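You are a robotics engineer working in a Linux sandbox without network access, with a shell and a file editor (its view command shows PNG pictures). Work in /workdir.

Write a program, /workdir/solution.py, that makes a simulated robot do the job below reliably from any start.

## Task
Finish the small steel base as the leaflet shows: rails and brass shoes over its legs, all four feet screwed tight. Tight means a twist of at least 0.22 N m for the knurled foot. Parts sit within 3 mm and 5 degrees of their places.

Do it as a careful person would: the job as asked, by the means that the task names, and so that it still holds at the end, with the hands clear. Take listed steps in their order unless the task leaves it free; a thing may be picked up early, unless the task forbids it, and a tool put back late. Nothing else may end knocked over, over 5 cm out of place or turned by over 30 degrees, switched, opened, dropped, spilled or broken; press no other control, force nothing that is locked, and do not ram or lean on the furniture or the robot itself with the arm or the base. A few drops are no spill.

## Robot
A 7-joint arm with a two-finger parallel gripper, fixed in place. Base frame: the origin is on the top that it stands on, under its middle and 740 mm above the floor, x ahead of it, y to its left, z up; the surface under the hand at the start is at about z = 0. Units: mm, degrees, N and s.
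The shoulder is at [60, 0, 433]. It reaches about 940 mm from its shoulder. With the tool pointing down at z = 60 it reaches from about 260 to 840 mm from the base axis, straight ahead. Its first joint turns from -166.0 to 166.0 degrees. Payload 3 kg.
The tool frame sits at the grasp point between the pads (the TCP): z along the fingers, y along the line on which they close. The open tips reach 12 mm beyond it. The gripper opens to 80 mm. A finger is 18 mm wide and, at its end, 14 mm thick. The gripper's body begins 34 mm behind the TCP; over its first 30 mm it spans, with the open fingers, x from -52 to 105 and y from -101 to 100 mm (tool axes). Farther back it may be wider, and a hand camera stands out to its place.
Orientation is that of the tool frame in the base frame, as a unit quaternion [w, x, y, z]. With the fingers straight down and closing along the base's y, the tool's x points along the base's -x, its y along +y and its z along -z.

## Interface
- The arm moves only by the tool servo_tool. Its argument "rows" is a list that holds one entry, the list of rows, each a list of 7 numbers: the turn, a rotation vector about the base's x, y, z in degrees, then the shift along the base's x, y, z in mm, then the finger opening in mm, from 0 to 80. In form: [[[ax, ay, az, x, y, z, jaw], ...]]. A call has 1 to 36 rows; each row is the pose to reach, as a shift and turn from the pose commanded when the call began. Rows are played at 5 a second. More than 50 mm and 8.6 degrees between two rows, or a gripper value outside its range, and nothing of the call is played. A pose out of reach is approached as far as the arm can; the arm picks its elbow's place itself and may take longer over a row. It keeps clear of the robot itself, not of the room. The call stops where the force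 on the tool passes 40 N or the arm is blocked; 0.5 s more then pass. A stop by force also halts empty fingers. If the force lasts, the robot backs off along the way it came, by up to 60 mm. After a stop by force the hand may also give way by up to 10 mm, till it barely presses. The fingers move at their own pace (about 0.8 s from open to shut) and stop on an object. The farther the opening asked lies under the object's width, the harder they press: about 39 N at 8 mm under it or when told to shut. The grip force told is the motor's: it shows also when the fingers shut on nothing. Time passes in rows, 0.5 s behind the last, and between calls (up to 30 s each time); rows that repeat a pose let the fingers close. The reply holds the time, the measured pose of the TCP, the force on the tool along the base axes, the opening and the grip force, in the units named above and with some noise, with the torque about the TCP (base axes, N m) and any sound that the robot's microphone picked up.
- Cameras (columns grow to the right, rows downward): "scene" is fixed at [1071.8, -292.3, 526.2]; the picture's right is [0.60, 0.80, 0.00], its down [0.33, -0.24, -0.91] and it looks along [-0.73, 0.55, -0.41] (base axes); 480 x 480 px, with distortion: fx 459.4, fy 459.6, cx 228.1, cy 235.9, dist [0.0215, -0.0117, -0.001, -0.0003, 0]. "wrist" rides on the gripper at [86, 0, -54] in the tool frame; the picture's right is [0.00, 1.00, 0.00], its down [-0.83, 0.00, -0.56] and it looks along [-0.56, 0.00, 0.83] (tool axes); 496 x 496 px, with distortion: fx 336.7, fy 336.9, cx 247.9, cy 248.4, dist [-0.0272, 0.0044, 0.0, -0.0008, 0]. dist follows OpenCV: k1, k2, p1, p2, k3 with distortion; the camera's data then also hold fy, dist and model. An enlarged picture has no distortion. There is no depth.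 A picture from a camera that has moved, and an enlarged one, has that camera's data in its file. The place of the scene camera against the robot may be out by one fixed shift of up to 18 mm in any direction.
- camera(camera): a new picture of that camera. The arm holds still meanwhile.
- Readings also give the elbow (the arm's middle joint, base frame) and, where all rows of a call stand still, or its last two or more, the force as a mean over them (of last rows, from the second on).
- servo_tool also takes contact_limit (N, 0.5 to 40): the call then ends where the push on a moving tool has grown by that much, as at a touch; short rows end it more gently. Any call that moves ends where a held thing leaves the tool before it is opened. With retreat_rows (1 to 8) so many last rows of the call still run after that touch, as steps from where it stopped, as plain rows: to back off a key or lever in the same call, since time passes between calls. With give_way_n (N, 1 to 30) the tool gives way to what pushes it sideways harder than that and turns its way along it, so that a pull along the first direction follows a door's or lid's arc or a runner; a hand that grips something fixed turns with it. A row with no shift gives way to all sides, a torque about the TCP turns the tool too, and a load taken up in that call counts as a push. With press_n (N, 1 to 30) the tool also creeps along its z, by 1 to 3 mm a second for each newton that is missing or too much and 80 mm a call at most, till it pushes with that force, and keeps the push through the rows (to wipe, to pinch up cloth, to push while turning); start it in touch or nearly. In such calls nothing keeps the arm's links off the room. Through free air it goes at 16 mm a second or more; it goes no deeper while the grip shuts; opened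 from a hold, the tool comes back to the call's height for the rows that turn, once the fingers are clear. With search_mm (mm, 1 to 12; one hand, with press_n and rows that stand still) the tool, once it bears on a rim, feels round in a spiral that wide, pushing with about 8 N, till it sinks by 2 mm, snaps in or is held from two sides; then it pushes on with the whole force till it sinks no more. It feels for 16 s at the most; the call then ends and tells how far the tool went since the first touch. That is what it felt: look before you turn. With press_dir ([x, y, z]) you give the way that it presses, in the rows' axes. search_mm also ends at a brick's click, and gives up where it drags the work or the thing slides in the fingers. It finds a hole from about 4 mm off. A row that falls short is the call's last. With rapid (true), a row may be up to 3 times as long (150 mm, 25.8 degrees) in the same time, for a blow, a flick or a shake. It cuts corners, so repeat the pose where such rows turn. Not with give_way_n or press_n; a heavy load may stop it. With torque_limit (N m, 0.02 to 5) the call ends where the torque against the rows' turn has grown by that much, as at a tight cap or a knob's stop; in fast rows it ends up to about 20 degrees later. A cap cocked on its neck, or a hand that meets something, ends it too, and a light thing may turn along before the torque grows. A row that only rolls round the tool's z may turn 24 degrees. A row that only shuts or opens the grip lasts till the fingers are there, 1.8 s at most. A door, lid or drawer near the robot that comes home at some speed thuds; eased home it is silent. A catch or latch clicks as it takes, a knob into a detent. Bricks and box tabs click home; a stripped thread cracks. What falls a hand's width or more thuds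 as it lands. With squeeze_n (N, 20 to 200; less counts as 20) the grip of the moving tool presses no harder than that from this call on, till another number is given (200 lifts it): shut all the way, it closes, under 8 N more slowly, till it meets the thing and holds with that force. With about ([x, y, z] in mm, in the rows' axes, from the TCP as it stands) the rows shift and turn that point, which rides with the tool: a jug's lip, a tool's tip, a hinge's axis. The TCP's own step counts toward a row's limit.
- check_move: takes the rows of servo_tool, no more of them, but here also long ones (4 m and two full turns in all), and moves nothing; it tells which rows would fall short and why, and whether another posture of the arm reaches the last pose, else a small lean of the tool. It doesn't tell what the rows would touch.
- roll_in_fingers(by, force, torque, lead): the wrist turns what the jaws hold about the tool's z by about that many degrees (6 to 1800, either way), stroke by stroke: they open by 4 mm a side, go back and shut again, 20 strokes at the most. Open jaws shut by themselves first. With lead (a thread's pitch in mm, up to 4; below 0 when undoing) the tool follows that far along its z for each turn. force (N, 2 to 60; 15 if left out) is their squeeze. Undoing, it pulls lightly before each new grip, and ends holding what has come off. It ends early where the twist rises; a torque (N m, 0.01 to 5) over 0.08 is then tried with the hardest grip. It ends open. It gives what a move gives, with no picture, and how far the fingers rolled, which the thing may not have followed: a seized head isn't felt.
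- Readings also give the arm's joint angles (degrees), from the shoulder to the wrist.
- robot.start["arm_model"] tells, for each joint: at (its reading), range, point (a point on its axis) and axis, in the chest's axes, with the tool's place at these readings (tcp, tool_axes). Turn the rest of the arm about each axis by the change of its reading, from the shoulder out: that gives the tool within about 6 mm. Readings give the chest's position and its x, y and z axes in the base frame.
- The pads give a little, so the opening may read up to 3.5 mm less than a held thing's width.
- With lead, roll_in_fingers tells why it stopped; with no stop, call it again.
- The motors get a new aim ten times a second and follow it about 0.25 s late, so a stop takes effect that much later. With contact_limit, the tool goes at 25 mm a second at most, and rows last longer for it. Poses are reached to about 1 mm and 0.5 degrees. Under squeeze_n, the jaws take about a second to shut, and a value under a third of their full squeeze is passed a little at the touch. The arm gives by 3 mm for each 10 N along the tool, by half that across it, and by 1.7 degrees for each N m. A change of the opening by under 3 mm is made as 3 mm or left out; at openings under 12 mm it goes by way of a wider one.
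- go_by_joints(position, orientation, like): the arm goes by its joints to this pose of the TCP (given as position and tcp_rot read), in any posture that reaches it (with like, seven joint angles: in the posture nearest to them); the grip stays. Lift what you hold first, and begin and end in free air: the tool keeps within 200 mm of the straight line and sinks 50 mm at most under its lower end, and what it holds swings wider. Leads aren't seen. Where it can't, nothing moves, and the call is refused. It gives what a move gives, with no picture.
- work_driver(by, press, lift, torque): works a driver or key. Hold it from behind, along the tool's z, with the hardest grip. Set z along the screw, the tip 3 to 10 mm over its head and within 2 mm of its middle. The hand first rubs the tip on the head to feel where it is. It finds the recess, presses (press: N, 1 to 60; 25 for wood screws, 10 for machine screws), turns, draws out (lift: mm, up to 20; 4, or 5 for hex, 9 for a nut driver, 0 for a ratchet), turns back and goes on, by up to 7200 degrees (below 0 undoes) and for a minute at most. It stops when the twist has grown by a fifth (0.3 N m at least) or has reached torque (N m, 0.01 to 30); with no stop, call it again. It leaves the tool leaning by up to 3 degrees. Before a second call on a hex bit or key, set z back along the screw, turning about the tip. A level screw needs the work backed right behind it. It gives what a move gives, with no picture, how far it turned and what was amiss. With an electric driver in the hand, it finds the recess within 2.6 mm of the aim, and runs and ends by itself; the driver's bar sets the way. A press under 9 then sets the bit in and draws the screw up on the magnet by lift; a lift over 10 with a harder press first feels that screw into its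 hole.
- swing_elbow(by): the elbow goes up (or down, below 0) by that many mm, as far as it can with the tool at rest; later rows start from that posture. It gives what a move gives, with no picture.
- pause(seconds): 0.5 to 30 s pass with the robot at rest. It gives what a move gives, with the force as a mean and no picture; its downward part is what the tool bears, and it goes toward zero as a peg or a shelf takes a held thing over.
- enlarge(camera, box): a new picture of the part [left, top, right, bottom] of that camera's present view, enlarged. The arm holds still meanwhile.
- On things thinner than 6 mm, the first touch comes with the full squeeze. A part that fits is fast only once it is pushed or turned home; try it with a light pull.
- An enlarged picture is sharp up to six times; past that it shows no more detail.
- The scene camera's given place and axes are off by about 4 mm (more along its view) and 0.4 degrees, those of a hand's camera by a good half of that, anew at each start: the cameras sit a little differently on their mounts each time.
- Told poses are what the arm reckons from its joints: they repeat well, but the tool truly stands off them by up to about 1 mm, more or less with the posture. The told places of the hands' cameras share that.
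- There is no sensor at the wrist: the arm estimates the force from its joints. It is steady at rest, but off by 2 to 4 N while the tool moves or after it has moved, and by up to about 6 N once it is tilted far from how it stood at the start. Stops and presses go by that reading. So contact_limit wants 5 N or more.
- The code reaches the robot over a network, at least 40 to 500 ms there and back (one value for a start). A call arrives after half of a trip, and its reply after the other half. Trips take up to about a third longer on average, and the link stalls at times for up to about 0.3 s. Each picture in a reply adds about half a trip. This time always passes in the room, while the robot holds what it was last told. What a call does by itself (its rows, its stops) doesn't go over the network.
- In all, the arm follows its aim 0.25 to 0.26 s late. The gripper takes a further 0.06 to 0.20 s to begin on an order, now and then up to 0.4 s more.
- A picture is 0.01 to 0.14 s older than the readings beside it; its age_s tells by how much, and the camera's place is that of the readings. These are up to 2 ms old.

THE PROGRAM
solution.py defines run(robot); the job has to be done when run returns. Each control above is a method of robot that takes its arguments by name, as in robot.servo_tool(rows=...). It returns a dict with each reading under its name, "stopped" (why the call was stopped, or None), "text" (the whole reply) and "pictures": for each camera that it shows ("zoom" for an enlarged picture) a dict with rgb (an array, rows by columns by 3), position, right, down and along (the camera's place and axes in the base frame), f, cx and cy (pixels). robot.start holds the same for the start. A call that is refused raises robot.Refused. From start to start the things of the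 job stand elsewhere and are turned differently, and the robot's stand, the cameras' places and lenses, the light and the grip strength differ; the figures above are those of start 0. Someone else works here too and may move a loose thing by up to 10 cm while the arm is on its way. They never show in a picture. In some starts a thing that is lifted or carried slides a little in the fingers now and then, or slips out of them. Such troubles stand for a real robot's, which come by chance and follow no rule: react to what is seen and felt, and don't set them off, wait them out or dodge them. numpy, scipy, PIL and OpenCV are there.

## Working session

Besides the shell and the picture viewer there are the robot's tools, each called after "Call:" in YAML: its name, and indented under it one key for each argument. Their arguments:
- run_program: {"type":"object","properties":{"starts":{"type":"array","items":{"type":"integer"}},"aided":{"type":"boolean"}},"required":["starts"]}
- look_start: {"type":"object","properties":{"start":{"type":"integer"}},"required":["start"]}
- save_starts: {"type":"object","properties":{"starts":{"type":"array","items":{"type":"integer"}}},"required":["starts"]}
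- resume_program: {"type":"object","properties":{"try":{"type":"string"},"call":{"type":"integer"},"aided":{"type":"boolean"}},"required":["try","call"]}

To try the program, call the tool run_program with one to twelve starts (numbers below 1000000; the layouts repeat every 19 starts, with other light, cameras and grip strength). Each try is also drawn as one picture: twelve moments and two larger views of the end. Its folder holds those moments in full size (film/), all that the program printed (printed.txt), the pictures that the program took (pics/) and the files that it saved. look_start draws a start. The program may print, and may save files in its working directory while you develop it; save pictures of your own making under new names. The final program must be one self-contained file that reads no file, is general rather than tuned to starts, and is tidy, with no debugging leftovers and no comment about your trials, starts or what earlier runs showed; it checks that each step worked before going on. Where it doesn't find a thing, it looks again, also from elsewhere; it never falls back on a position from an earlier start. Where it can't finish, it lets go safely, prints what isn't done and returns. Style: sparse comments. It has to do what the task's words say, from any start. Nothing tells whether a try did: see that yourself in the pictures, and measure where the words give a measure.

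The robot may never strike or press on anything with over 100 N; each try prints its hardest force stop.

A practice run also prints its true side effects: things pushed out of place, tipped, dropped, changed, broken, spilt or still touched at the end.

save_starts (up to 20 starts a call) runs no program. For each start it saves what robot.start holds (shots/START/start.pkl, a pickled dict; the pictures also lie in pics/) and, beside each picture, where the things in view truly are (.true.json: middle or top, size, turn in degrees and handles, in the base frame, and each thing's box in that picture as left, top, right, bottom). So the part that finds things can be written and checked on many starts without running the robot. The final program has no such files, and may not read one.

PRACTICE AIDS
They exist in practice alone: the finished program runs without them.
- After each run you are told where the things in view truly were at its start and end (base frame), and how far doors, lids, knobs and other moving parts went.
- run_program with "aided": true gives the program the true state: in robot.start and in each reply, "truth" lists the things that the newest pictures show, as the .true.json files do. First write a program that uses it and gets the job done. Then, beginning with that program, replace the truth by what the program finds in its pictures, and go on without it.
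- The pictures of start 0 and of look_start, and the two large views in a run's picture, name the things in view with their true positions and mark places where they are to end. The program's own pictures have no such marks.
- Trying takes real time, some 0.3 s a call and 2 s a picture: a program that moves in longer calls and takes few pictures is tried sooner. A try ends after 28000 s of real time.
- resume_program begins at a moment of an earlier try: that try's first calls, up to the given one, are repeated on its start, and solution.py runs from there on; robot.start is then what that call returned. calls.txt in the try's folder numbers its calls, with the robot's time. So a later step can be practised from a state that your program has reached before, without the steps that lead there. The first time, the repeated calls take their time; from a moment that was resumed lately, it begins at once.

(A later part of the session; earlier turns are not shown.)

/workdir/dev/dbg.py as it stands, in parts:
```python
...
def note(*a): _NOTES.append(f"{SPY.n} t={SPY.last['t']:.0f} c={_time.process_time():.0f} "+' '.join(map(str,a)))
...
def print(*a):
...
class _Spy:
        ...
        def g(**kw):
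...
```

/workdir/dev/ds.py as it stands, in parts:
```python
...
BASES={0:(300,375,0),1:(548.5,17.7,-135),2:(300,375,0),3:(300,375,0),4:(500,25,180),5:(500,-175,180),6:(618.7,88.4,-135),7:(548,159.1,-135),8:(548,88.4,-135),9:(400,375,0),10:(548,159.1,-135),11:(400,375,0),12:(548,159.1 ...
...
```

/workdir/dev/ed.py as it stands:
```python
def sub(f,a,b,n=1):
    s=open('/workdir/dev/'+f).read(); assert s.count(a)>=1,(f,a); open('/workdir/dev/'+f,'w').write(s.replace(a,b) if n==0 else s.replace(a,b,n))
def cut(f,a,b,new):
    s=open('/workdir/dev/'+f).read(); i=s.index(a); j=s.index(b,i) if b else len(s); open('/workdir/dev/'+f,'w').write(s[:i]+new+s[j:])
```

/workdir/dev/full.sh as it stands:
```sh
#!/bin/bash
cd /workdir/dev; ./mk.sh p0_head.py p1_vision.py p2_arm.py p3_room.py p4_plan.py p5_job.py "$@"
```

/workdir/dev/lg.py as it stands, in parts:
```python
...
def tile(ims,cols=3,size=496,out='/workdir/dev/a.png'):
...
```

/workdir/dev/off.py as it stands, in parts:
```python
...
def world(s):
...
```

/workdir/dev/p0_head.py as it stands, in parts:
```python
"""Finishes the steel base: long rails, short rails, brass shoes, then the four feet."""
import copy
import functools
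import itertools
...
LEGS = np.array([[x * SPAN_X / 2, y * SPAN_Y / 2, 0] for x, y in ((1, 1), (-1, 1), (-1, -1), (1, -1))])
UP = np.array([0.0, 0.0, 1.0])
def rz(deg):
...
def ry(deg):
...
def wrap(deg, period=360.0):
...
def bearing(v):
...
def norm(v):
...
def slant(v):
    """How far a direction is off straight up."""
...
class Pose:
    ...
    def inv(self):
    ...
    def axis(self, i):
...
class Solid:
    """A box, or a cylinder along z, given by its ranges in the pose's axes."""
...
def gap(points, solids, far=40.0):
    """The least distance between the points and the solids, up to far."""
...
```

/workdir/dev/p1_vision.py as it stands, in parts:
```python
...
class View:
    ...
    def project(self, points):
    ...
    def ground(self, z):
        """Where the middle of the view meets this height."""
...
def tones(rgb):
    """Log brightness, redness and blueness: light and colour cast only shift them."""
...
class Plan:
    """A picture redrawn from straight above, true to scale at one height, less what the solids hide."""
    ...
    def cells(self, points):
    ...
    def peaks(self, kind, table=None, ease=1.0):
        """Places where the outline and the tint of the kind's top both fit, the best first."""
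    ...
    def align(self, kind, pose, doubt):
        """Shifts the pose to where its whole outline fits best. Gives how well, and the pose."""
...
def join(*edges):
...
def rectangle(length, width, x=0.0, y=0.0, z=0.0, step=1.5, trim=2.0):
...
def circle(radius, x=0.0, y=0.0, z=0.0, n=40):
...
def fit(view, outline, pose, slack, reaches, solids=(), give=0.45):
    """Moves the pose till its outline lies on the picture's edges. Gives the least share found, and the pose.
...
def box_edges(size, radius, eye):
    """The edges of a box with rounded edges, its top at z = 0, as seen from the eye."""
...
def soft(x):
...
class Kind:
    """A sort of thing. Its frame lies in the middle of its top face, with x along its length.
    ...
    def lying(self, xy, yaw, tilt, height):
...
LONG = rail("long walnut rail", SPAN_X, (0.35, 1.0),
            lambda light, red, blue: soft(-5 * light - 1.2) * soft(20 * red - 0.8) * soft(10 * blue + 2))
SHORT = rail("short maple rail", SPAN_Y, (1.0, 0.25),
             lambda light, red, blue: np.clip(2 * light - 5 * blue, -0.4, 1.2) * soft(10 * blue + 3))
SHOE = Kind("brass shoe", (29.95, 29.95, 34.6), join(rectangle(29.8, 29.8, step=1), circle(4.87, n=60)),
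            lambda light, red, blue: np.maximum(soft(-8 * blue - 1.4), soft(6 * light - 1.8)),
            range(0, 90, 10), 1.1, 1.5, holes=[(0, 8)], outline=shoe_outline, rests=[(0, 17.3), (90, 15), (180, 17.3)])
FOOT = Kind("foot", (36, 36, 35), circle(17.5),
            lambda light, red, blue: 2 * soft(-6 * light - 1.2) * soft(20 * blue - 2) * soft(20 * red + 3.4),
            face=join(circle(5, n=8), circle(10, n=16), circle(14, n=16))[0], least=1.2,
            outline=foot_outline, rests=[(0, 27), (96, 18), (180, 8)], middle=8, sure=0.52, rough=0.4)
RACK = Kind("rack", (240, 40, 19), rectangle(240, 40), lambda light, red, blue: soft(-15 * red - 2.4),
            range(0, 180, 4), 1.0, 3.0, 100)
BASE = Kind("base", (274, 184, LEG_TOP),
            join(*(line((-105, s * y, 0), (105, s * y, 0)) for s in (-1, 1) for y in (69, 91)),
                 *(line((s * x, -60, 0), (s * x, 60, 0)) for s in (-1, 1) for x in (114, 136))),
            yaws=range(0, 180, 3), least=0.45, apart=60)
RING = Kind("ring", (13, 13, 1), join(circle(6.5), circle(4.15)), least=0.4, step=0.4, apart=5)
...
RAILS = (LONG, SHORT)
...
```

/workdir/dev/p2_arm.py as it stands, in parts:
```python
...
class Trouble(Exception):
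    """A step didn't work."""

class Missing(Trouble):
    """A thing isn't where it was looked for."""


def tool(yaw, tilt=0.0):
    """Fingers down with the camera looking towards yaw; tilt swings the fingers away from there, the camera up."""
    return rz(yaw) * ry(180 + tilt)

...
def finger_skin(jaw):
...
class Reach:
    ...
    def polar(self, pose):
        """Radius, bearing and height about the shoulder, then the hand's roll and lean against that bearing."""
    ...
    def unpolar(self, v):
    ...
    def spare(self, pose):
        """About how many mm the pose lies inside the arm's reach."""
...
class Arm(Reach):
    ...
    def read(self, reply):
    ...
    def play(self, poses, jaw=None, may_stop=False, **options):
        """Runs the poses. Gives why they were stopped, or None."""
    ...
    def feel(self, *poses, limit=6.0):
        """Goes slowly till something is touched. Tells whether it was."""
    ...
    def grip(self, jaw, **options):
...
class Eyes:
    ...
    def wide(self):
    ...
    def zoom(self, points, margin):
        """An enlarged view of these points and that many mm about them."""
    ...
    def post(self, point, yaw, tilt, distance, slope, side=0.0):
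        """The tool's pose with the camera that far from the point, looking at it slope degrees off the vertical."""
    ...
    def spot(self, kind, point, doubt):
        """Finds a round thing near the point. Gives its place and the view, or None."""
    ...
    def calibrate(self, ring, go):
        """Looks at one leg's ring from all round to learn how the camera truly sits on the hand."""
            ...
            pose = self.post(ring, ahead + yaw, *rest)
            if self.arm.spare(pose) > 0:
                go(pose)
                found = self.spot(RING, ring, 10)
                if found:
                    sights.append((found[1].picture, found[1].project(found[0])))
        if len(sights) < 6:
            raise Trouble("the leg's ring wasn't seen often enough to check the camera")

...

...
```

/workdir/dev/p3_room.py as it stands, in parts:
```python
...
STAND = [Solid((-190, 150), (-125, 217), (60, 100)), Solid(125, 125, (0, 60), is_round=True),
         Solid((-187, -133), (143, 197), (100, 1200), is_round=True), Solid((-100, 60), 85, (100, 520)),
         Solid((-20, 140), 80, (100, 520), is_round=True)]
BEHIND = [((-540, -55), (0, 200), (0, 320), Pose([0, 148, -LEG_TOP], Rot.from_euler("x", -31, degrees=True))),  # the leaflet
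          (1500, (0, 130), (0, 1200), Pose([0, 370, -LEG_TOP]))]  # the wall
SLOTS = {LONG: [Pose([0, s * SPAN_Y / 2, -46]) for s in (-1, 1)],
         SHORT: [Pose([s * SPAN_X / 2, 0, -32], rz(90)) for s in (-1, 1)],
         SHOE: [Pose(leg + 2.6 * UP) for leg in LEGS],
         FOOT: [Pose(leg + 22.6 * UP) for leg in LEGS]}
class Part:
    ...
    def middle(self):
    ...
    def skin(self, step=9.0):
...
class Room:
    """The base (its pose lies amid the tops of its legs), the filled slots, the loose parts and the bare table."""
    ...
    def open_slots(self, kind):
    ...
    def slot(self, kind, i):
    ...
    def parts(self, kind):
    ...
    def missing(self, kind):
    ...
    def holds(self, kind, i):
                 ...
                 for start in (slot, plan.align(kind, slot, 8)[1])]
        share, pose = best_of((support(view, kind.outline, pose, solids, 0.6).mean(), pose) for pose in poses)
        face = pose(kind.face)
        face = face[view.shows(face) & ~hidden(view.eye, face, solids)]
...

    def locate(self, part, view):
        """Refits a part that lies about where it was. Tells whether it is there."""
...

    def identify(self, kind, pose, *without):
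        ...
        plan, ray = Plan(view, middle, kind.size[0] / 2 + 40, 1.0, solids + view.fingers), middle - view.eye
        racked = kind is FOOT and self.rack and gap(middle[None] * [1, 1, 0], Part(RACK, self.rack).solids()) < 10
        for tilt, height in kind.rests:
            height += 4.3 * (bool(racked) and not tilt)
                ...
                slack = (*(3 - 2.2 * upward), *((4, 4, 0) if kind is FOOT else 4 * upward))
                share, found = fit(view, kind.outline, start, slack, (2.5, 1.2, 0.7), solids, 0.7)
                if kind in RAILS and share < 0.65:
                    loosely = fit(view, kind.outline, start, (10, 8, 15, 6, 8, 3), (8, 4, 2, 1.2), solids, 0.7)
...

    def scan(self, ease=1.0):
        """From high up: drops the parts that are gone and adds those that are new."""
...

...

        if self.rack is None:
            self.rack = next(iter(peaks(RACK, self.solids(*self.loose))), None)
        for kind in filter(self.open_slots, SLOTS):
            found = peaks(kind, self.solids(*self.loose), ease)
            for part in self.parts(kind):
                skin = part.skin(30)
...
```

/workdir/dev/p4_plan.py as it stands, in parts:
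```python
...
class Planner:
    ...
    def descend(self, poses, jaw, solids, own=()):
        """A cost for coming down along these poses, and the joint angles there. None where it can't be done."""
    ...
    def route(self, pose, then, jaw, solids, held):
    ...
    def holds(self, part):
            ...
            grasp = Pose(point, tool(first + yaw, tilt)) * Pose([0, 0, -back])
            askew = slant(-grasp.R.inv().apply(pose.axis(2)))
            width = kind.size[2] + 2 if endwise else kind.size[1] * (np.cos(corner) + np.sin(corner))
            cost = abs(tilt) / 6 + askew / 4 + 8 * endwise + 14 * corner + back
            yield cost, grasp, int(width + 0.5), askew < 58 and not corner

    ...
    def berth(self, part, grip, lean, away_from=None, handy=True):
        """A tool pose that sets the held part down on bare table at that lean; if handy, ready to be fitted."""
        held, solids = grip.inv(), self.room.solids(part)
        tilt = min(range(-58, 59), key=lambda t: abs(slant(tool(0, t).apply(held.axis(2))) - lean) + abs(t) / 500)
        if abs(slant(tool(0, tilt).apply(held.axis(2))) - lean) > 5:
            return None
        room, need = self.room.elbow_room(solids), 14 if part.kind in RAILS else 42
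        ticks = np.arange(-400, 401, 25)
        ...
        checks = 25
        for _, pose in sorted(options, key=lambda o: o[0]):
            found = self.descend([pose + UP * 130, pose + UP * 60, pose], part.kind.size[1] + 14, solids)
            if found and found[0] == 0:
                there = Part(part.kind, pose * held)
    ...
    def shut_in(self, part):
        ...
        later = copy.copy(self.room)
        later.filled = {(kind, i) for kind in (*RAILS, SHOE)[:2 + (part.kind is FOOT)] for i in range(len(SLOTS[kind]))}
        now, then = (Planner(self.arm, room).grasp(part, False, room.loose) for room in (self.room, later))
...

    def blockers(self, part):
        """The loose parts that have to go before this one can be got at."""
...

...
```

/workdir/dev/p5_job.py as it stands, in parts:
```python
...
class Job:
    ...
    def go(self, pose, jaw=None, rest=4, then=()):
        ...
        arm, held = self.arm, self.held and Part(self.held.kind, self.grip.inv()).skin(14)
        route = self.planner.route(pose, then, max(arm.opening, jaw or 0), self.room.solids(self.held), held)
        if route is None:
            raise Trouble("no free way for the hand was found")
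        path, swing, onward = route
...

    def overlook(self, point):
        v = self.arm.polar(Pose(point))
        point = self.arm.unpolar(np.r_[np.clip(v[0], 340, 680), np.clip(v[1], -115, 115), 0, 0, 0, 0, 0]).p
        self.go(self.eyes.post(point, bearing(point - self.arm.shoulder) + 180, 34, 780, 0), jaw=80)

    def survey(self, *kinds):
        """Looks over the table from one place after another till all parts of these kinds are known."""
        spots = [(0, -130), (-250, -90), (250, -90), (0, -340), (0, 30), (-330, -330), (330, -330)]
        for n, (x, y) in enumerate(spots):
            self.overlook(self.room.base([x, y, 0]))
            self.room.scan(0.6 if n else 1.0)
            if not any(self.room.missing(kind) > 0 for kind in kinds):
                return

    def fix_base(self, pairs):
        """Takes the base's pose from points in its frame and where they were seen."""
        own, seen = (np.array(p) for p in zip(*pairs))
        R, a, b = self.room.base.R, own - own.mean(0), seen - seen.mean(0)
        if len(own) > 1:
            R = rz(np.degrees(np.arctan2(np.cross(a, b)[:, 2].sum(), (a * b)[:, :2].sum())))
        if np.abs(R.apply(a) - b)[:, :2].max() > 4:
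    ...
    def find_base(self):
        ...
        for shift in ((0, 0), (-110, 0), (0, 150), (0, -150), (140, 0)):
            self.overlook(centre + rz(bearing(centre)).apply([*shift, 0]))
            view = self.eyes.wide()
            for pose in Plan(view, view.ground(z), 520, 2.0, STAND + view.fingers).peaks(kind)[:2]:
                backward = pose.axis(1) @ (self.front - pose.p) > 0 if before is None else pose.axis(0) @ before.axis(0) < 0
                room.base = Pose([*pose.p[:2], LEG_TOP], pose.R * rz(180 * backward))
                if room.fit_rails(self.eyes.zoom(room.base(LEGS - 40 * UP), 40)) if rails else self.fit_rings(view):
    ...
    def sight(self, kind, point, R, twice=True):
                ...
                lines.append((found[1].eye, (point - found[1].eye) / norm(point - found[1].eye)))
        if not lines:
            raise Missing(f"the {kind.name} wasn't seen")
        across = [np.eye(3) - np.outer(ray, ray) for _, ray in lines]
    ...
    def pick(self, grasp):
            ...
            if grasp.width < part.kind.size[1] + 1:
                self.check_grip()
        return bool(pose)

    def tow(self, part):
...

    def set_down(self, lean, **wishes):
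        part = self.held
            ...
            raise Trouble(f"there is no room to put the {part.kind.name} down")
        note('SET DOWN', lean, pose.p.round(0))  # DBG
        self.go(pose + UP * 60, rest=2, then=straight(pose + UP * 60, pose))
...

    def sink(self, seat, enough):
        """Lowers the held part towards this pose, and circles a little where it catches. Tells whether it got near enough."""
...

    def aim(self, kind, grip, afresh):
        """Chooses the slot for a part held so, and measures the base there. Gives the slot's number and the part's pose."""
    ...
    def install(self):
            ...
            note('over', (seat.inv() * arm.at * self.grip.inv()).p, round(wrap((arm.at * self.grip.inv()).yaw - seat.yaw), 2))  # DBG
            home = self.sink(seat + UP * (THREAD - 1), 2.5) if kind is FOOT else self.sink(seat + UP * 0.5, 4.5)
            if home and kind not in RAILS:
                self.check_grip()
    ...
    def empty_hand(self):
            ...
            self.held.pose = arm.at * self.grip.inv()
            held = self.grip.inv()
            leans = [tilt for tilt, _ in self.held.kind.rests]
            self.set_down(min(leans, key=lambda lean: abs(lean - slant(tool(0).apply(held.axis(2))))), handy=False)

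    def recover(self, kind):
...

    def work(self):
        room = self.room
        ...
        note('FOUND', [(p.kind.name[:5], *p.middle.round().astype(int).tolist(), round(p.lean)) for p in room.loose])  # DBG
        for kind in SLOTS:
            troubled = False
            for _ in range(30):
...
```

View /workdir/dev/a.png

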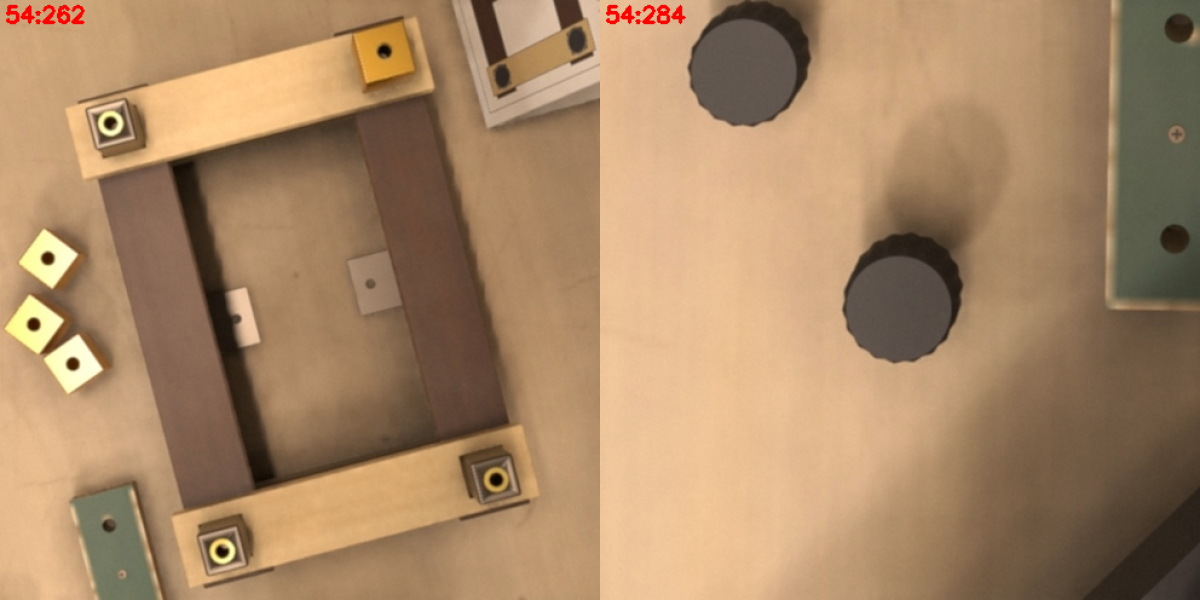

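```bash
cd /workdir/dev; cat > /tmp/e3.py <<'EOF'
import sys; sys.path.insert(0,'/workdir/dev')
from ed import *
# ---- room
sub('p3_room.py','''solids, 0.6)
                              for start in (part.pose, plan.align(kind, part.pose, 9)[1]))''','''solids, 0.6 + kind.rough)
                              for start in (part.pose, plan.align(kind, part.pose, 9)[1]))''')
sub('p3_room.py','''        racked = kind is FOOT and self.rack and gap(middle[None] * [1, 1, 0], Part(RACK, self.rack).solids()) < 10
''','''        racked = kind is FOOT and self.rack and (np.abs(self.rack.inv()(middle))[:2] < (120, 12)).all()
''')
sub('p3_room.py','''fit(view, kind.outline, start, slack, (2.5, 1.2, 0.7), solids, 0.7)
                if kind in RAILS''','''fit(view, kind.outline, start, slack, (2.5, 1.2, 0.7), solids, 0.7 + kind.rough / 2)
                if kind in RAILS''')
sub('p3_room.py','''    def locate(self, part, view):''','''    def fit_rack(self, view):
        solids = [s for s in self.solids() if norm(s.middle - self.rack(RACK.middle)) > 1]
        self.rack = fit(view, RACK.outline, self.rack, (3, 3, 0, 0, 0, 2), (7, 4, 2), solids)[1]

    def locate(self, part, view):''')
sub('p3_room.py','''            self.rack = next(iter(peaks(RACK, self.solids(*self.loose))), None)
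''','''            self.rack = next(iter(peaks(RACK, self.solids(*self.loose))), None)
            if self.rack:
                self.fit_rack(self.eyes.zoom(Part(RACK, self.rack).skin(1e4), 20))
''')
sub('p1_vision.py','''            range(0, 180, 4), 1.0, 3.0, 100)''','''            range(0, 180, 4), 1.0, 3.0, 100, outline=lambda eye: box_edges(RACK.size, 1.5, eye))''')
# ---- arm
sub('p2_arm.py','''class Missing(Trouble):
    """A thing isn't where it was looked for."""
''','''class Missing(Trouble):
    """A thing isn't where it was looked for."""


class Blocked(Trouble):
    """There is no free way for the hand."""
''')
sub('p2_arm.py','''            if self.arm.spare(pose) > 0:
                go(pose)
                found = self.spot(RING, ring, 10)
                if found:
                    sights.append((found[1].picture, found[1].project(found[0])))
''','''            with contextlib.suppress(Blocked):
                go(pose)
                found = self.spot(RING, ring, 10)
                if found:
                    sights.append((found[1].picture, found[1].project(found[0])))
''')
sub('p0_head.py','import copy\n','import contextlib\nimport copy\n')
# ---- plan
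sub('p4_plan.py','''            askew = slant(-grasp.R.inv().apply(pose.axis(2)))
''','''            axis = grasp.R.inv().apply(pose.axis(2))
            askew, limit = slant(-axis), 58 if axis[0] < 0 else 44 if kind is FOOT else 35
''')
sub('p4_plan.py','int(width + 0.5), askew < 58 and not corner','int(width + 0.5), askew < limit and not corner')
sub('p4_plan.py','''        """A tool pose that sets the held part down on bare table at that lean; if handy, ready to be fitted."""
        held, solids = grip.inv(), self.room.solids(part)
        tilt = min(range(-58, 59), key=lambda t: abs(slant(tool(0, t).apply(held.axis(2))) - lean) + abs(t) / 500)
        if abs(slant(tool(0, tilt).apply(held.axis(2))) - lean) > 5:
            return None
''','''        """A tool pose that sets the held part down on bare table at that lean (None: any); if handy, ready to be fitted."""
        held, solids = grip.inv(), self.room.solids(part)
        misfits = {t: 0 if lean is None else abs(slant(tool(0, t).apply(held.axis(2))) - lean) for t in range(-58, 59)}
        tilt = min(misfits, key=lambda t: misfits[t] + abs(t) / 500)
        if misfits[tilt] > 5:
            return None
''')
sub('p4_plan.py','''        for _, pose in sorted(options, key=lambda o: o[0]):
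            found = self.descend([pose + UP * 130, pose + UP * 60, pose], part.kind.size[1] + 14, solids)
            if found and found[0] == 0:''','''        for _, pose in sorted(options, key=lambda o: o[0])[:1500]:
            found = self.descend([pose + UP * 130, pose + UP * 60, pose], part.kind.size[1] + 14, solids)
            if found and found[0] < (1 if abs(tilt) < 20 else 9):''')
cut('p4_plan.py','        later.filled = ','    def blockers','''        later.filled = {(kind, i) for kind in SLOTS for i in range(len(SLOTS[kind]))}
        now = self.grasp(part, False, self.room.loose)
        then = now and Planner(self.arm, later).grasp(part, False, self.room.loose, lambda grip: slant(-grip.axis(2)) < 35)
        return bool(now) and (not then or then[0] > now[0] + 12)

''')
# ---- job
sub('p5_job.py','''        route = self.planner.route(pose, then,''','''        route = arm.spare(pose) > -5 and self.planner.route(pose, then,''')
sub('p5_job.py','''        if route is None:
            raise Trouble("no free way for the hand was found")''','''        if not route:
            raise Blocked("no free way for the hand was found")''')
cut('p5_job.py','    def overlook(self','    def fix_base','''    def overlook(self, point):
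        """Takes the camera high over the point, or as near to that as the arm has room. Tells whether it got there."""
        arm, (radius, way, *_) = self.arm, self.arm.polar(Pose(point))
        for radius in np.clip(radius, 340, 680) + np.arange(0, 160, 30):
            point = arm.unpolar(np.r_[radius, np.clip(way, -115, 115), np.zeros(5)]).p
            with contextlib.suppress(Blocked):
                self.go(self.eyes.post(point, bearing(point - arm.shoulder) + 180, 34, 780, 0), jaw=80)
                return True
        return False

    def survey(self, *kinds):
        """Looks over the table from one place after another till all parts of these kinds are known."""
        spots = [(0, -130), (-250, -90), (250, -90), (0, -340), (0, 30), (-330, -330), (330, -330)]
        for n, (x, y) in enumerate(spots):
            if self.overlook(self.room.base([x, y, 0])):
                self.room.scan(0.6 if n else 1.0)
                if not any(self.room.missing(kind) > 0 for kind in kinds):
                    return

''')
sub('p5_job.py','''            self.overlook(centre + rz(bearing(centre)).apply([*shift, 0]))
''','''            if not self.overlook(centre + rz(bearing(centre)).apply([*shift, 0])):
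                continue
''')
sub('p5_job.py','''        if not lines:
            raise Missing''','''        if not lines and R.apply([1, 0, 0])[2] < -0.3:
            return self.sight(kind, point, R * ry(20), twice)
        if not lines:
            raise Missing''')
sub('p5_job.py','''        view = self.eyes.wide()
        for other in room.loose:''','''        view = self.eyes.wide()
        if room.rack and gap(planned(finger_skin(grasp.jaw)), Part(RACK, room.rack).solids()) < 15:
            room.fit_rack(view)
        for other in room.loose:''')
cut('p5_job.py','    def set_down(self','        note(\'SET DOWN\'','''    def set_down(self, *leans, **wishes):
        """Puts the held part on bare table, at the first of these leans that can be had."""
        part = self.held
        for lean, wishes in [(leans[0], wishes)] + [(lean, dict(handy=False)) for lean in (*leans, None)]:
            pose = self.planner.berth(part, self.grip, lean, **wishes)
            if pose:
                break
        else:
            raise Trouble(f"there is no room to put the {part.kind.name} down")
''')
sub('p5_job.py','''            held = self.grip.inv()
            leans = [tilt for tilt, _ in self.held.kind.rests]
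            self.set_down(min(leans, key=lambda lean: abs(lean - slant(tool(0).apply(held.axis(2))))), handy=False)
''','''            self.set_down(*(tilt for tilt, _ in self.held.kind.rests), handy=False)
''')
cut('p5_job.py','    def sink(self','    def aim(self','''    def sink(self, seat, entry, enough):
        """Lowers the held part to this pose, circling a little where it catches. Tells whether it got near enough."""
        arm, goal, lowest, stalls = self.arm, seat * self.grip, np.inf, 0
        while stalls < 4:
            arm.feel(goal, limit=6 if stalls < 2 else 9)
            height = arm.at.p[2] - goal.p[2]
            note('sink', round(height, 1), (arm.at.p - goal.p)[:2])  # DBG
            if height < enough:
                return True
            stalls, lowest, entered = 0 if height < lowest - 2.5 else stalls + 1, min(lowest, height), height < entry - 7
            if entered:
                goal = Pose([*arm.at.p[:2], goal.p[2]], goal.R)
            if stalls in (1, 3):
                centre, radius = goal + UP * (height - 1.5), 1.5 if entered else 2.8
                arm.play([centre + rz(1200 * s).apply([radius * np.sin(np.pi * s), 0, 0]) for s in np.linspace(0, 1, 34)],
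                         may_stop=True)
        return False

''')
sub('p5_job.py','''            self.check_grip()
            if kind is FOOT:
                seat''','''            if not self.check_grip():
                raise Trouble(f"the {kind.name} wasn't made out in the fingers")
            if kind is FOOT:
                seat''')
sub('p5_job.py','''            home = self.sink(seat + UP * (THREAD - 1), 2.5) if kind is FOOT else self.sink(seat + UP * 0.5, 4.5)
''','''            rest, enough = (THREAD - 1, 2.5) if kind is FOOT else (0.5, 4.5)
            home = self.sink(seat + UP * rest, ENTRY[kind] - rest, enough)
''')
cut('p5_job.py','    def work(self','        for kind in SLOTS:\n            troubled','''    def prepare(self, tries=3):
        """Finds the base, checks the hand's camera on it, and finds the parts."""
        room = self.room
        try:
            self.find_base()
            room.fixed = STAND + [Solid(*ranges, room.base * pose) for *ranges, pose in BEHIND]
            rings = sorted(room.base(LEGS), key=lambda r: abs(norm((r - self.arm.shoulder)[:2]) - 500))
            self.eyes.calibrate(rings[3 - tries], self.go)
            self.find_base()
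            self.survey(*SLOTS)
        except (Trouble, self.robot.Refused) as trouble:
            if tries == 1:
                raise
            print(f"{trouble}; looking again")
            self.prepare(tries - 1)

    def work(self):
        room = self.room
        self.prepare()
        note('FOUND', [(p.kind.name[:5], *p.middle.round().astype(int).tolist(), round(p.lean)) for p in room.loose])  # DBG
''')
EOF
python3 /tmp/e3.py; ./full.sh; cat > v17.py <<'EOF'
# rack fit + foot locate on logged close views
from v9 import *
class E: pass
for d in sorted(glob.glob('/workdir/runs/021_*')):
    r=d.split('/')[-1]; N=open(d+'/notes.txt').read().split('\n')
    if not any('calib' in l for l in N): continue
    L=log(r); M=mount(r); out=[]; b=BASES[int(r[-2:])%19]
    rack=Pose([b[0],b[1],140],rz(b[2]))*Pose([215,-165,-121])
    for l in N:
        if ' locate foot' in l:
            p=L[int(l.split()[0])]; view=view_of(p,M); room=Room(None)
            T=[t for t in p['truth'] if 'foot' in t['name'] and t['centre'][2]<40]
            room.loose=[Part(FOOT,Pose(np.array(t['centre'])-UP*.4,rz(t['yaw'])*ry(t['tilt']))*Pose([0,0,17.5])) for t in T]
            part=min(room.loose,key=lambda q:norm((q.middle-p['tcp'])[:2])); sh=[]
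            g['note']=lambda *a:sh.append(a[2]); room.locate(part,view); s=f"{sh[0]:.2f}"
            if gap(part.middle[None],Part(RACK,rack).solids(),60)<60:
                for e in ([3,3,1.5],[-3,-3,-1.5]):
                    room.rack=rack*Pose([e[0],e[1],0],rz(e[2])); room.fit_rack(view); x=rack.inv()(part.middle)[0]
                    s+=f"/{rack.inv()(room.rack([x,0,0]))[1]:.1f}"
            out.append(s)
    print(r[-2:],*out)
EOF
python3 v17.py
```

```text
38 0.99/-1.8/-2.3 0.99 0.87/2.5/-1.4 0.99
39
41 0.99 0.99 0.99 0.99 0.84/0.4/-3.4
42 0.99 0.99/-0.1/-2.9 0.99 0.99
44 0.99/-3.6/-0.1 0.99/3.6/-2.3 0.96 0.98/2.5/-1.6 0.99
45 0.99 0.99 0.85/2.0/-0.7 0.85/2.1/-0.7 0.85/1.9/-1.0
46 0.99/0.8/3.8
47 0.99 0.99/-0.3/-1.1 0.99 0.72/3.1/-0.9 0.42 0.55 0.57
51 0.97 0.99 0.99 0.99 0.86 0.99
52 0.69 0.99 0.99 0.93 0.99 0.89/0.1/-1.4
54
56 0.99 0.99 0.99 0.83/1.0/-1.4 0.92/2.6/-1.0
```

```bash
cd /workdir/dev; grep "locate foot" ../runs/021_start47/notes.txt | tail -3; cat > v18.py <<'EOF'
from v9 import *
ims=[]
for r,n in (('021_start45',642),('021_start44',None),('021_start56',None)):
    L=log(r); M=mount(r); b=BASES[int(r[-2:])%19]; rack=Pose([b[0],b[1],140],rz(b[2]))*Pose([215,-165,-121])
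    if n is None: n=[int(l.split()[0]) for l in open(f'/workdir/runs/{r}/notes.txt') if ' locate foot' in l][-1]
    view=view_of(L[n],M); pl=Plan(view,rack.p,130,0.4); im=pl.rgb.astype(np.uint8).copy()
    for pts in (rectangle(240,40)[0],*(circle(5,x)[0] for x in (-90,-30,30,90))):
        for c in pl.cells(rack(pts)): cv2.circle(im,tuple(map(int,c)),1,(255,0,0),-1)
    ims.append(im)
tile(ims,3,520)
EOF
python3 v18.py
```

```text
770 t=1296 c=74 locate foot 0.92 [ 1.  -1.1 -0. ]
794 t=1347 c=76 locate foot 0.89 [ 0.7 -1.1  0.4]
818 t=1398 c=79 locate foot 0.94 [ 0.5 -1.1 -0.3]
```

View /workdir/dev/a.png

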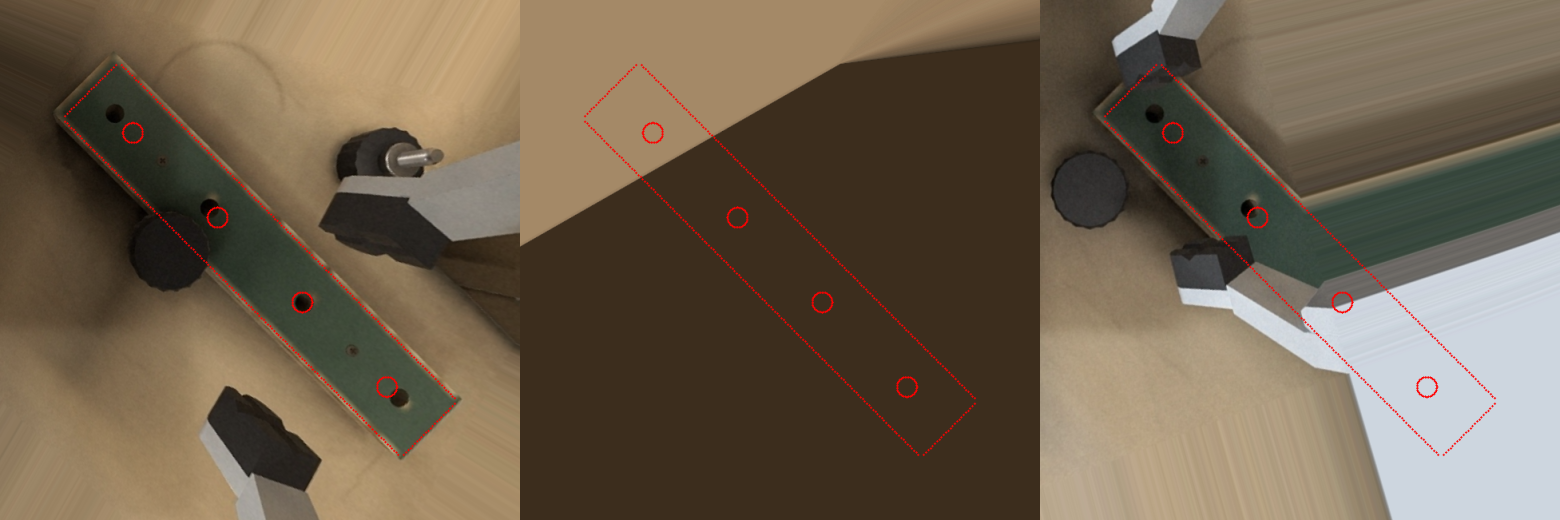

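```bash
cd /workdir/dev; cat > /tmp/e4.py <<'EOF'
import sys; sys.path.insert(0,'/workdir/dev')
from ed import *
cut('p1_vision.py','RACK = Kind(','BASE = Kind(','''RACK = Kind("rack", (245, 44, 19), join(rectangle(243, 42), *(circle(4.6, x) for x in (-100.5, -33.5, 33.5, 100.5))),
            lambda light, red, blue: soft(-15 * red - 2.4), range(0, 180, 2), 0.9, 2.5, 100)
''')
cut('p3_room.py','    def fit_rack(self','    def locate(self','''    def fit_rack(self, view):
        solids = [s for s in self.solids() if norm(s.middle - self.rack(RACK.middle)) > 1]
        self.rack = fit(view, RACK.outline, self.rack, (3, 3, 0, 0, 0, 2), (7, 4, 2), solids)[1]

''')
EOF
python3 /tmp/e4.py; sed -i 's/Pose(\[215,-165,-121\])/Pose([212,-165,-121])/' v17.py off.py; python3 v17.py; cat > v19.py <<'EOF'
from v9 import *
for d in sorted(glob.glob('/workdir/runs/021_*')):
    r=d.split('/')[-1]; N=open(d+'/notes.txt').read().split('\n')
    L=log(r); M=mount(r); b=BASES[int(r[-2:])%19]; base=Pose([b[0],b[1],140],rz(b[2])); rack=base*Pose([212,-165,-121])
    n0=[int(l.split()[0]) for l in N if 'identify' in l][0]; n=max(k for k in L if k<n0 and L[k]['tag']=='wide')
    view=view_of(L[n],M); room=Room(None); room.base=base; c=view.ground(0)
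    near=Plan(view,c,330,3,room.solids()+view.fingers); wood=np.median(tones(near.rgb)[near.seen],axis=0)
    P=Plan(view,c+UP*19,520,RACK.step,room.solids()+view.fingers).peaks(RACK,wood); out=[]
    for p in P[:2]:
        room.rack=p; room.fit_rack(view); out+=[(rack.inv()(q.p)[:2].round(1),round(wrap(q.yaw-rack.yaw,180),1)) for q in (p,room.rack)]
    print(r[-2:],out)
EOF
python3 v19.py | sed 's/array//g'
```

```text
38 0.99/-1.7/-2.5 0.99 0.87/2.0/-0.3 0.99
39
41 0.99 0.99 0.99 0.99 0.84/-1.8/-4.9
42 0.99 0.99/1.2/-1.8 0.99 0.99
44 0.99/-4.0/-0.7 0.99/0.3/-2.2 0.96 0.98/1.6/-2.2 0.99
45 0.99 0.99 0.85/1.2/-2.1 0.85/1.3/-2.0 0.85/1.0/-2.4
46 0.99/-2.2/3.9
47 0.99 0.99/-0.4/-1.7 0.99 0.72/2.0/-3.4 0.42 0.55 0.57
51 0.97 0.99 0.99 0.99 0.86 0.99
52 0.69 0.99 0.99 0.93 0.99 0.89/-1.0/-0.2
54
56 0.99 0.99 0.99 0.83/2.3/-3.1 0.92/0.6/-2.4
38 [(([ 2.4, -0.3]), 0.0), (([ 2.6, -1.1]), 0.1)]
39 [(([3.4, 1.9]), -1.0), (([3.3, 0. ]), -0.8)]
41 [(([ 3.5, -1.2]), 0.0), (([ 1.7, -3.4]), -0.3)]
42 [(([ 2.4, -2.2]), 0.0), (([ 0.8, -1.9]), 0.3)]
44 [(([ 1.3, -0.9]), -1.0), (([0.9, 0.4]), 0.0)]
45 [(([2.6, 1. ]), -1.0), (([2.9, 0.9]), -1.2)]
46 [(([ 1.3, -4.2]), -1.0), (([ 0.8, -4.1]), -0.2)]
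47 [(([4.3, 1.4]), 0.0), (([ 2.2, -0.9]), -0.2)]
51 [(([ 3.3, -4.1]), 0.0), (([ 1.5, -5.4]), -0.1)]
52 [(([-1.5, -2.8]), -1.0), (([-0.8, -4.5]), -0.3)]
54 [(([ 1.4, -1. ]), 1.0), (([0.8, 0.4]), 1.3)]
56 [(([1.1, 0.8]), -1.0), (([0.8, 0.7]), -1.4)]
```

```bash
cd /workdir/dev; cat > /tmp/e5.py <<'EOF'
import sys; sys.path.insert(0,'/workdir/dev')
from ed import *
cut('p3_room.py','    def fit_rack(self','    def locate(self','')
sub('p3_room.py','''            if self.rack:
                self.fit_rack(self.eyes.zoom(Part(RACK, self.rack).skin(1e4), 20))
''','')
sub('p5_job.py','''        if room.rack and gap(planned(finger_skin(grasp.jaw)), Part(RACK, room.rack).solids()) < 15:
            room.fit_rack(view)
''','')
sub('p1_vision.py','Kind("rack", (245, 44, 19)','Kind("rack", (247, 47, 19)')
EOF
python3 /tmp/e5.py; sed -i 's/Pose(\[212,-165,-121\])/Pose([213,-166,-121])/' off.py; ./full.sh; (python3 off.py 0 1 2 3 4 5 6 7 8 9 > o1.txt 2>&1 &) ; timeout 570 python3 off.py 10 11 12 13 14 15 16 17 18 > o2.txt 2>&1; cat o1.txt o2.txt | cut -c1-420
```

```text
0 br/t0 MOVE0 [246 240]>[596  90] fo/t0 MOVE0 [325 226]>[550  26] lo/t10L lo/t0L MOVE0 [ 90 334]>[-35 359] [15s] lo/t10 sh/t10 sh/t10 br/t0 br/t0 br/t0 br/t7 fo/t0 fo/t0 fo/t7 fo/t0
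1 lo/t10 lo/t10 sh/t10 sh/t40L MOVE0 [ 442 -171]>[ 517 -271] sh/t10 br/t0 br/t0 br/t0 br/t7 fo/t0 fo/t0 fo/t24 fo/t7
2 br/t0 MOVE0 [308 220]>[383  95] lo/t10L lo/t0L MOVE0 [ 84 333]>[  9 358] lo/t10 sh/t10 sh/t10 MOVE0 [502 473]>[527 498] sh/t20 seat12 br/t0 br/t7 br/t15 br/t0j9 fo/t0 fo/t0 fo/t0 fo/t24
3 fo/t42 MOVE0 [179 225]>[404  25] [21s] lo/t10L [34s] lo/t10L [32s] sh/t10 sh/t10 br/t0 br/t0 br/t0 br/t7 fo/t0 fo/t0 fo/t0 fo/t0
10 fo/t0 MOVE0 [418 232]>[268 282] lo/t10 lo/t10 MOVE0 [739 430]>[614 455] lo/t10 sh/t10 br/t0 br/t0 br/t0 br/t24 fo/t0 fo/t0 fo/t7 fo/t7
11 br/t0 MOVE0 [433 234]>[383  84] lo/t30L lo/t10L MOVE0 [182 271]>[ 57 346] lo/t10 sh/t10 sh/t0 br/t0 br/t0 br/t0 br/t15 fo/t0 fo/t0 fo/t0 fo/t0
12 br/t0 MOVE0 [486 302]>[411 427] lo/t10 TOW t10 sp22 [-110   10] 25 lo/t10 sh/t10 sh/t10 MOVE0 [456 -43]>[ 556 -118] sh/t10 br/t0 br/t0 br/t0 br/t0 fo/t0 fo/t0 fo/t33 fo/t7
13 fo/t24L MOVE96 [293 -61]>[493 164] lo/t30 TOW t18 sp33 [-105   34] -12 lo/t10 sh/t10 sh/t10 MOVE0 [ 290 -262]>[ 265 -287] sh/t0 br/t0 br/t0 br/t7 br/t7 MOVE0 [472 -15]>[572  10] br/t7 fo/t0 fo/t0 fo/t33 fo/t49
14 fo/t0 MOVE0 [352 196]>[252 346] lo/t10 TOW t18 sp38 [-143   46] 12 lo/t10 sh/t10 sh/t40L MOVE0 [429 -23]>[579 -98] sh/t10 br/t0 br/t7 br/t33L MOVE0 [165 119]>[340 369] br/t0 br/t7 MOVE0 [471 310]>[421 285] br/t24 fo/t0 fo/t0 fo/t0 fo/t7
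15 br/t0 MOVE0 [453 200]>[428 125] lo/t10L MOVE0 [ 32 290]>[  7 340] lo/t30 lo/t10 MOVE0 [212 350]>[162 350] lo/t30 sh/t10 sh/t10 br/t0 br/t0 br/t0 br/t7 fo/t0 fo/t0 fo/t0 fo/t0
16 br/t0 MOVE0 [ 460 -343]>[ 560 -218] lo/t10 lo/t10 MOVE0 [ 638 -582]>[ 663 -407] lo/t10 sh/t0 sh/t10 br/t0 br/t0 br/t0 br/t33 fo/t0 fo/t7 fo/t24 fo/t15 MOVE96 [ 302 -104]>[ 377 -104] fo/t49
17 br/t0 MOVE0 [512 186]>[462 361] lo/t10 TOW t18 sp27 [-147   31] 0 lo/t10 sh/t10 TOW t10 sp271 [  31 -147] 0 sh/t10 br/t0 br/t0 br/t0 br/t0 fo/t0 fo/t0 fo/t24 fo/t0 MOVE96 [321  96]>[321 221] fo/t42
18 br/t7 MOVE0 [507 333]>[457 383] lo/t10 TOW t36 sp17 [-90 -63] 0 lo/t10 sh/t10 TOW t24 sp255 [  59 -138] 0 sh/t10 br/t0 br/t0 br/t33 br/t7 MOVE0 [421 264]>[471 339] br/t24 fo/t0 fo/t0 fo/t0 fo/t42
```

```bash
cd /workdir/dev; cat o1.txt | tail -6 | cut -c1-300; cat > mc.py <<'EOF'
# can a dropped shoe/foot be got at?
from off import *
rng=np.random.default_rng(int(sys.argv[1]))
for n in range(int(sys.argv[2])):
    s=int(rng.integers(19)); job=world(s); room=job.room; K=(SHOE,FOOT)[rng.integers(2)]
    room.filled={(k,i) for k in (LONG,SHORT,SHOE)[:2+(K is FOOT)] for i in range(len(SLOTS[k]))}|{(K,int(i)) for i in rng.permutation(4)[:rng.integers(4)]}
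    room.loose=[p for p in room.loose if p.kind is FOOT or p.kind is K]
    room.loose=[p for p in room.loose if gap(p.skin(),Part(BASE,room.base).solids(),100)>50]
    src=room.parts(K)[rng.integers(len(room.parts(K)))]; room.loose.remove(src)
    while True:
        t=rng.uniform(0,1); xy=src.middle*(1-t)+t*room.slot(K,room.open_slots(K)[0]).p+rng.normal(0,45,3); q=room.base.inv()(xy)
        rest=K.rests[rng.integers(3)]; p=Part(K,K.lying(xy,rng.uniform(0,360),*rest))
        if (abs(q[0])>150 or abs(q[1])>105) and gap(p.skin(),room.solids())>1: break
    room.loose=[p]+room.loose; done=[]; t0=time.time()
    def shift(part,lean=None,**w):
        lean=part.rest if lean is None else lean
        f=job.planner.grasp(part,False,suits=lambda grip:job.planner.berth(part,grip,lean,**w))
        if f: done.append(('shift' if part is p else 'other')+f'{lean} c{f[0]:.0f}')
        return bool(f)
    job.shift=shift
    if hasattr(job,'nudge'): job.nudge=lambda part:bool(job.planner.nudge(part)) and not done.append('nudge')
    G=job.planner.grasp(p)
    if G: done.append(f'direct c{G[0]:.0f}')
    else:
        try: job.make_way([p])
        except Trouble: done.append('FAIL')
    print(s,K.name[-4:],rest[0],done[0],'q',q[:2],'xy',xy[:2],'yaw',round(p.pose.yaw),f'base {gap(p.skin(),Part(BASE,room.base).solids(),200):.0f} stand {gap(p.skin(),STAND,200):.0f} rack {gap(p.skin(),Part(RACK,room.rack).solids(),200):.0f} {time.time()-t0:.0f}s',flush=True)
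EOF
nohup nice python3 mc.py 1 200 > mc1.txt 2>&1 &
sleep 45; cat mc1.txt
```

```text
0 br/t0 MOVE0 [246 240]>[596  90] fo/t0 MOVE0 [325 226]>[550  26] lo/t10L lo/t0L MOVE0 [ 90 334]>[-35 359] [15s] lo/t10 sh/t10 sh/t10 br/t0 br/t0 br/t0 br/t7 fo/t0 fo/t0 fo/t7 fo/t0
1 lo/t10 lo/t10 sh/t10 sh/t40L MOVE0 [ 442 -171]>[ 517 -271] sh/t10 br/t0 br/t0 br/t0 br/t7 fo/t0 fo/t0 fo/t24 fo/t7
2 br/t0 MOVE0 [308 220]>[383  95] lo/t10L lo/t0L MOVE0 [ 84 333]>[  9 358] lo/t10 sh/t10 sh/t10 MOVE0 [502 473]>[527 498] sh/t20 seat12 br/t0 br/t7 br/t15 br/t0j9 fo/t0 fo/t0 fo/t0 fo/t24
3 fo/t42 MOVE0 [179 225]>[404  25] [21s] lo/t10L [34s] lo/t10L [32s] sh/t10 sh/t10 br/t0 br/t0 br/t0 br/t7 fo/t0 fo/t0 fo/t0 fo/t0
4 br/t7 MOVE0 [567 165]>[667 340] br/t0 MOVE0 [508 173]>[508 348] lo/t10 lo/t10 sh/t10 MOVE0 [ 242 -107]>[ 317 -207] sh/t10 sh/t20 MOVE0 [312 -43]>[ 362 -168] sh/t0 br/t0 br/t0 br/t0 br/t0 fo/t0 fo/t0 fo/t0 fo/t0
8 foot 96 shift96 c46 q [  36. -171.] xy [402. 184.] yaw -170 base 60 stand 200 rack 30 3s
10 foot 96 other0 c0 q [ -61. -141.] xy [492. 302.] yaw -107 base 30 stand 200 rack 126 1s
7 foot 96 shift96 c25 q [ -93. -300.] xy [401. 437.] yaw 41 base 190 stand 200 rack 196 3s
14 foot 96 FAIL q [ 133. -117.] xy [371. 148.] yaw -86 base 8 stand 200 rack 8 0s
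6 foot 180 FAIL q [182. -95.] xy [423.  26.] yaw 79 base 28 stand 200 rack 30 3s
7 foot 96 FAIL q [194. -34.] xy [386.  46.] yaw 142 base 39 stand 200 rack 81 4s
15 shoe 90 FAIL q [ -88. -118.] xy [312. 257.] yaw 127 base 3 stand 148 rack 157 0s
12 shoe 90 FAIL q [ 73. 138.] xy [594.  10.] yaw 45 base 23 stand 200 rack 200 6s
17 foot 96 FAIL q [ 173. -106.] xy [422.  41.] yaw 122 base 21 stand 200 rack 10 0s
13 foot 180 shift108 c41 q [ 176. -317.] xy [324. 142.] yaw 28 base 200 stand 163 rack 110 13s
5 shoe 0 shift0 c27 q [ -74. -140.] xy [574. -35.] yaw 106 base 29 stand 200 rack 145 3s
14 foot 0 direct c0 q [  -6. -279.] xy [355. 361.] yaw 140 base 169 stand 200 rack 113 0s
```

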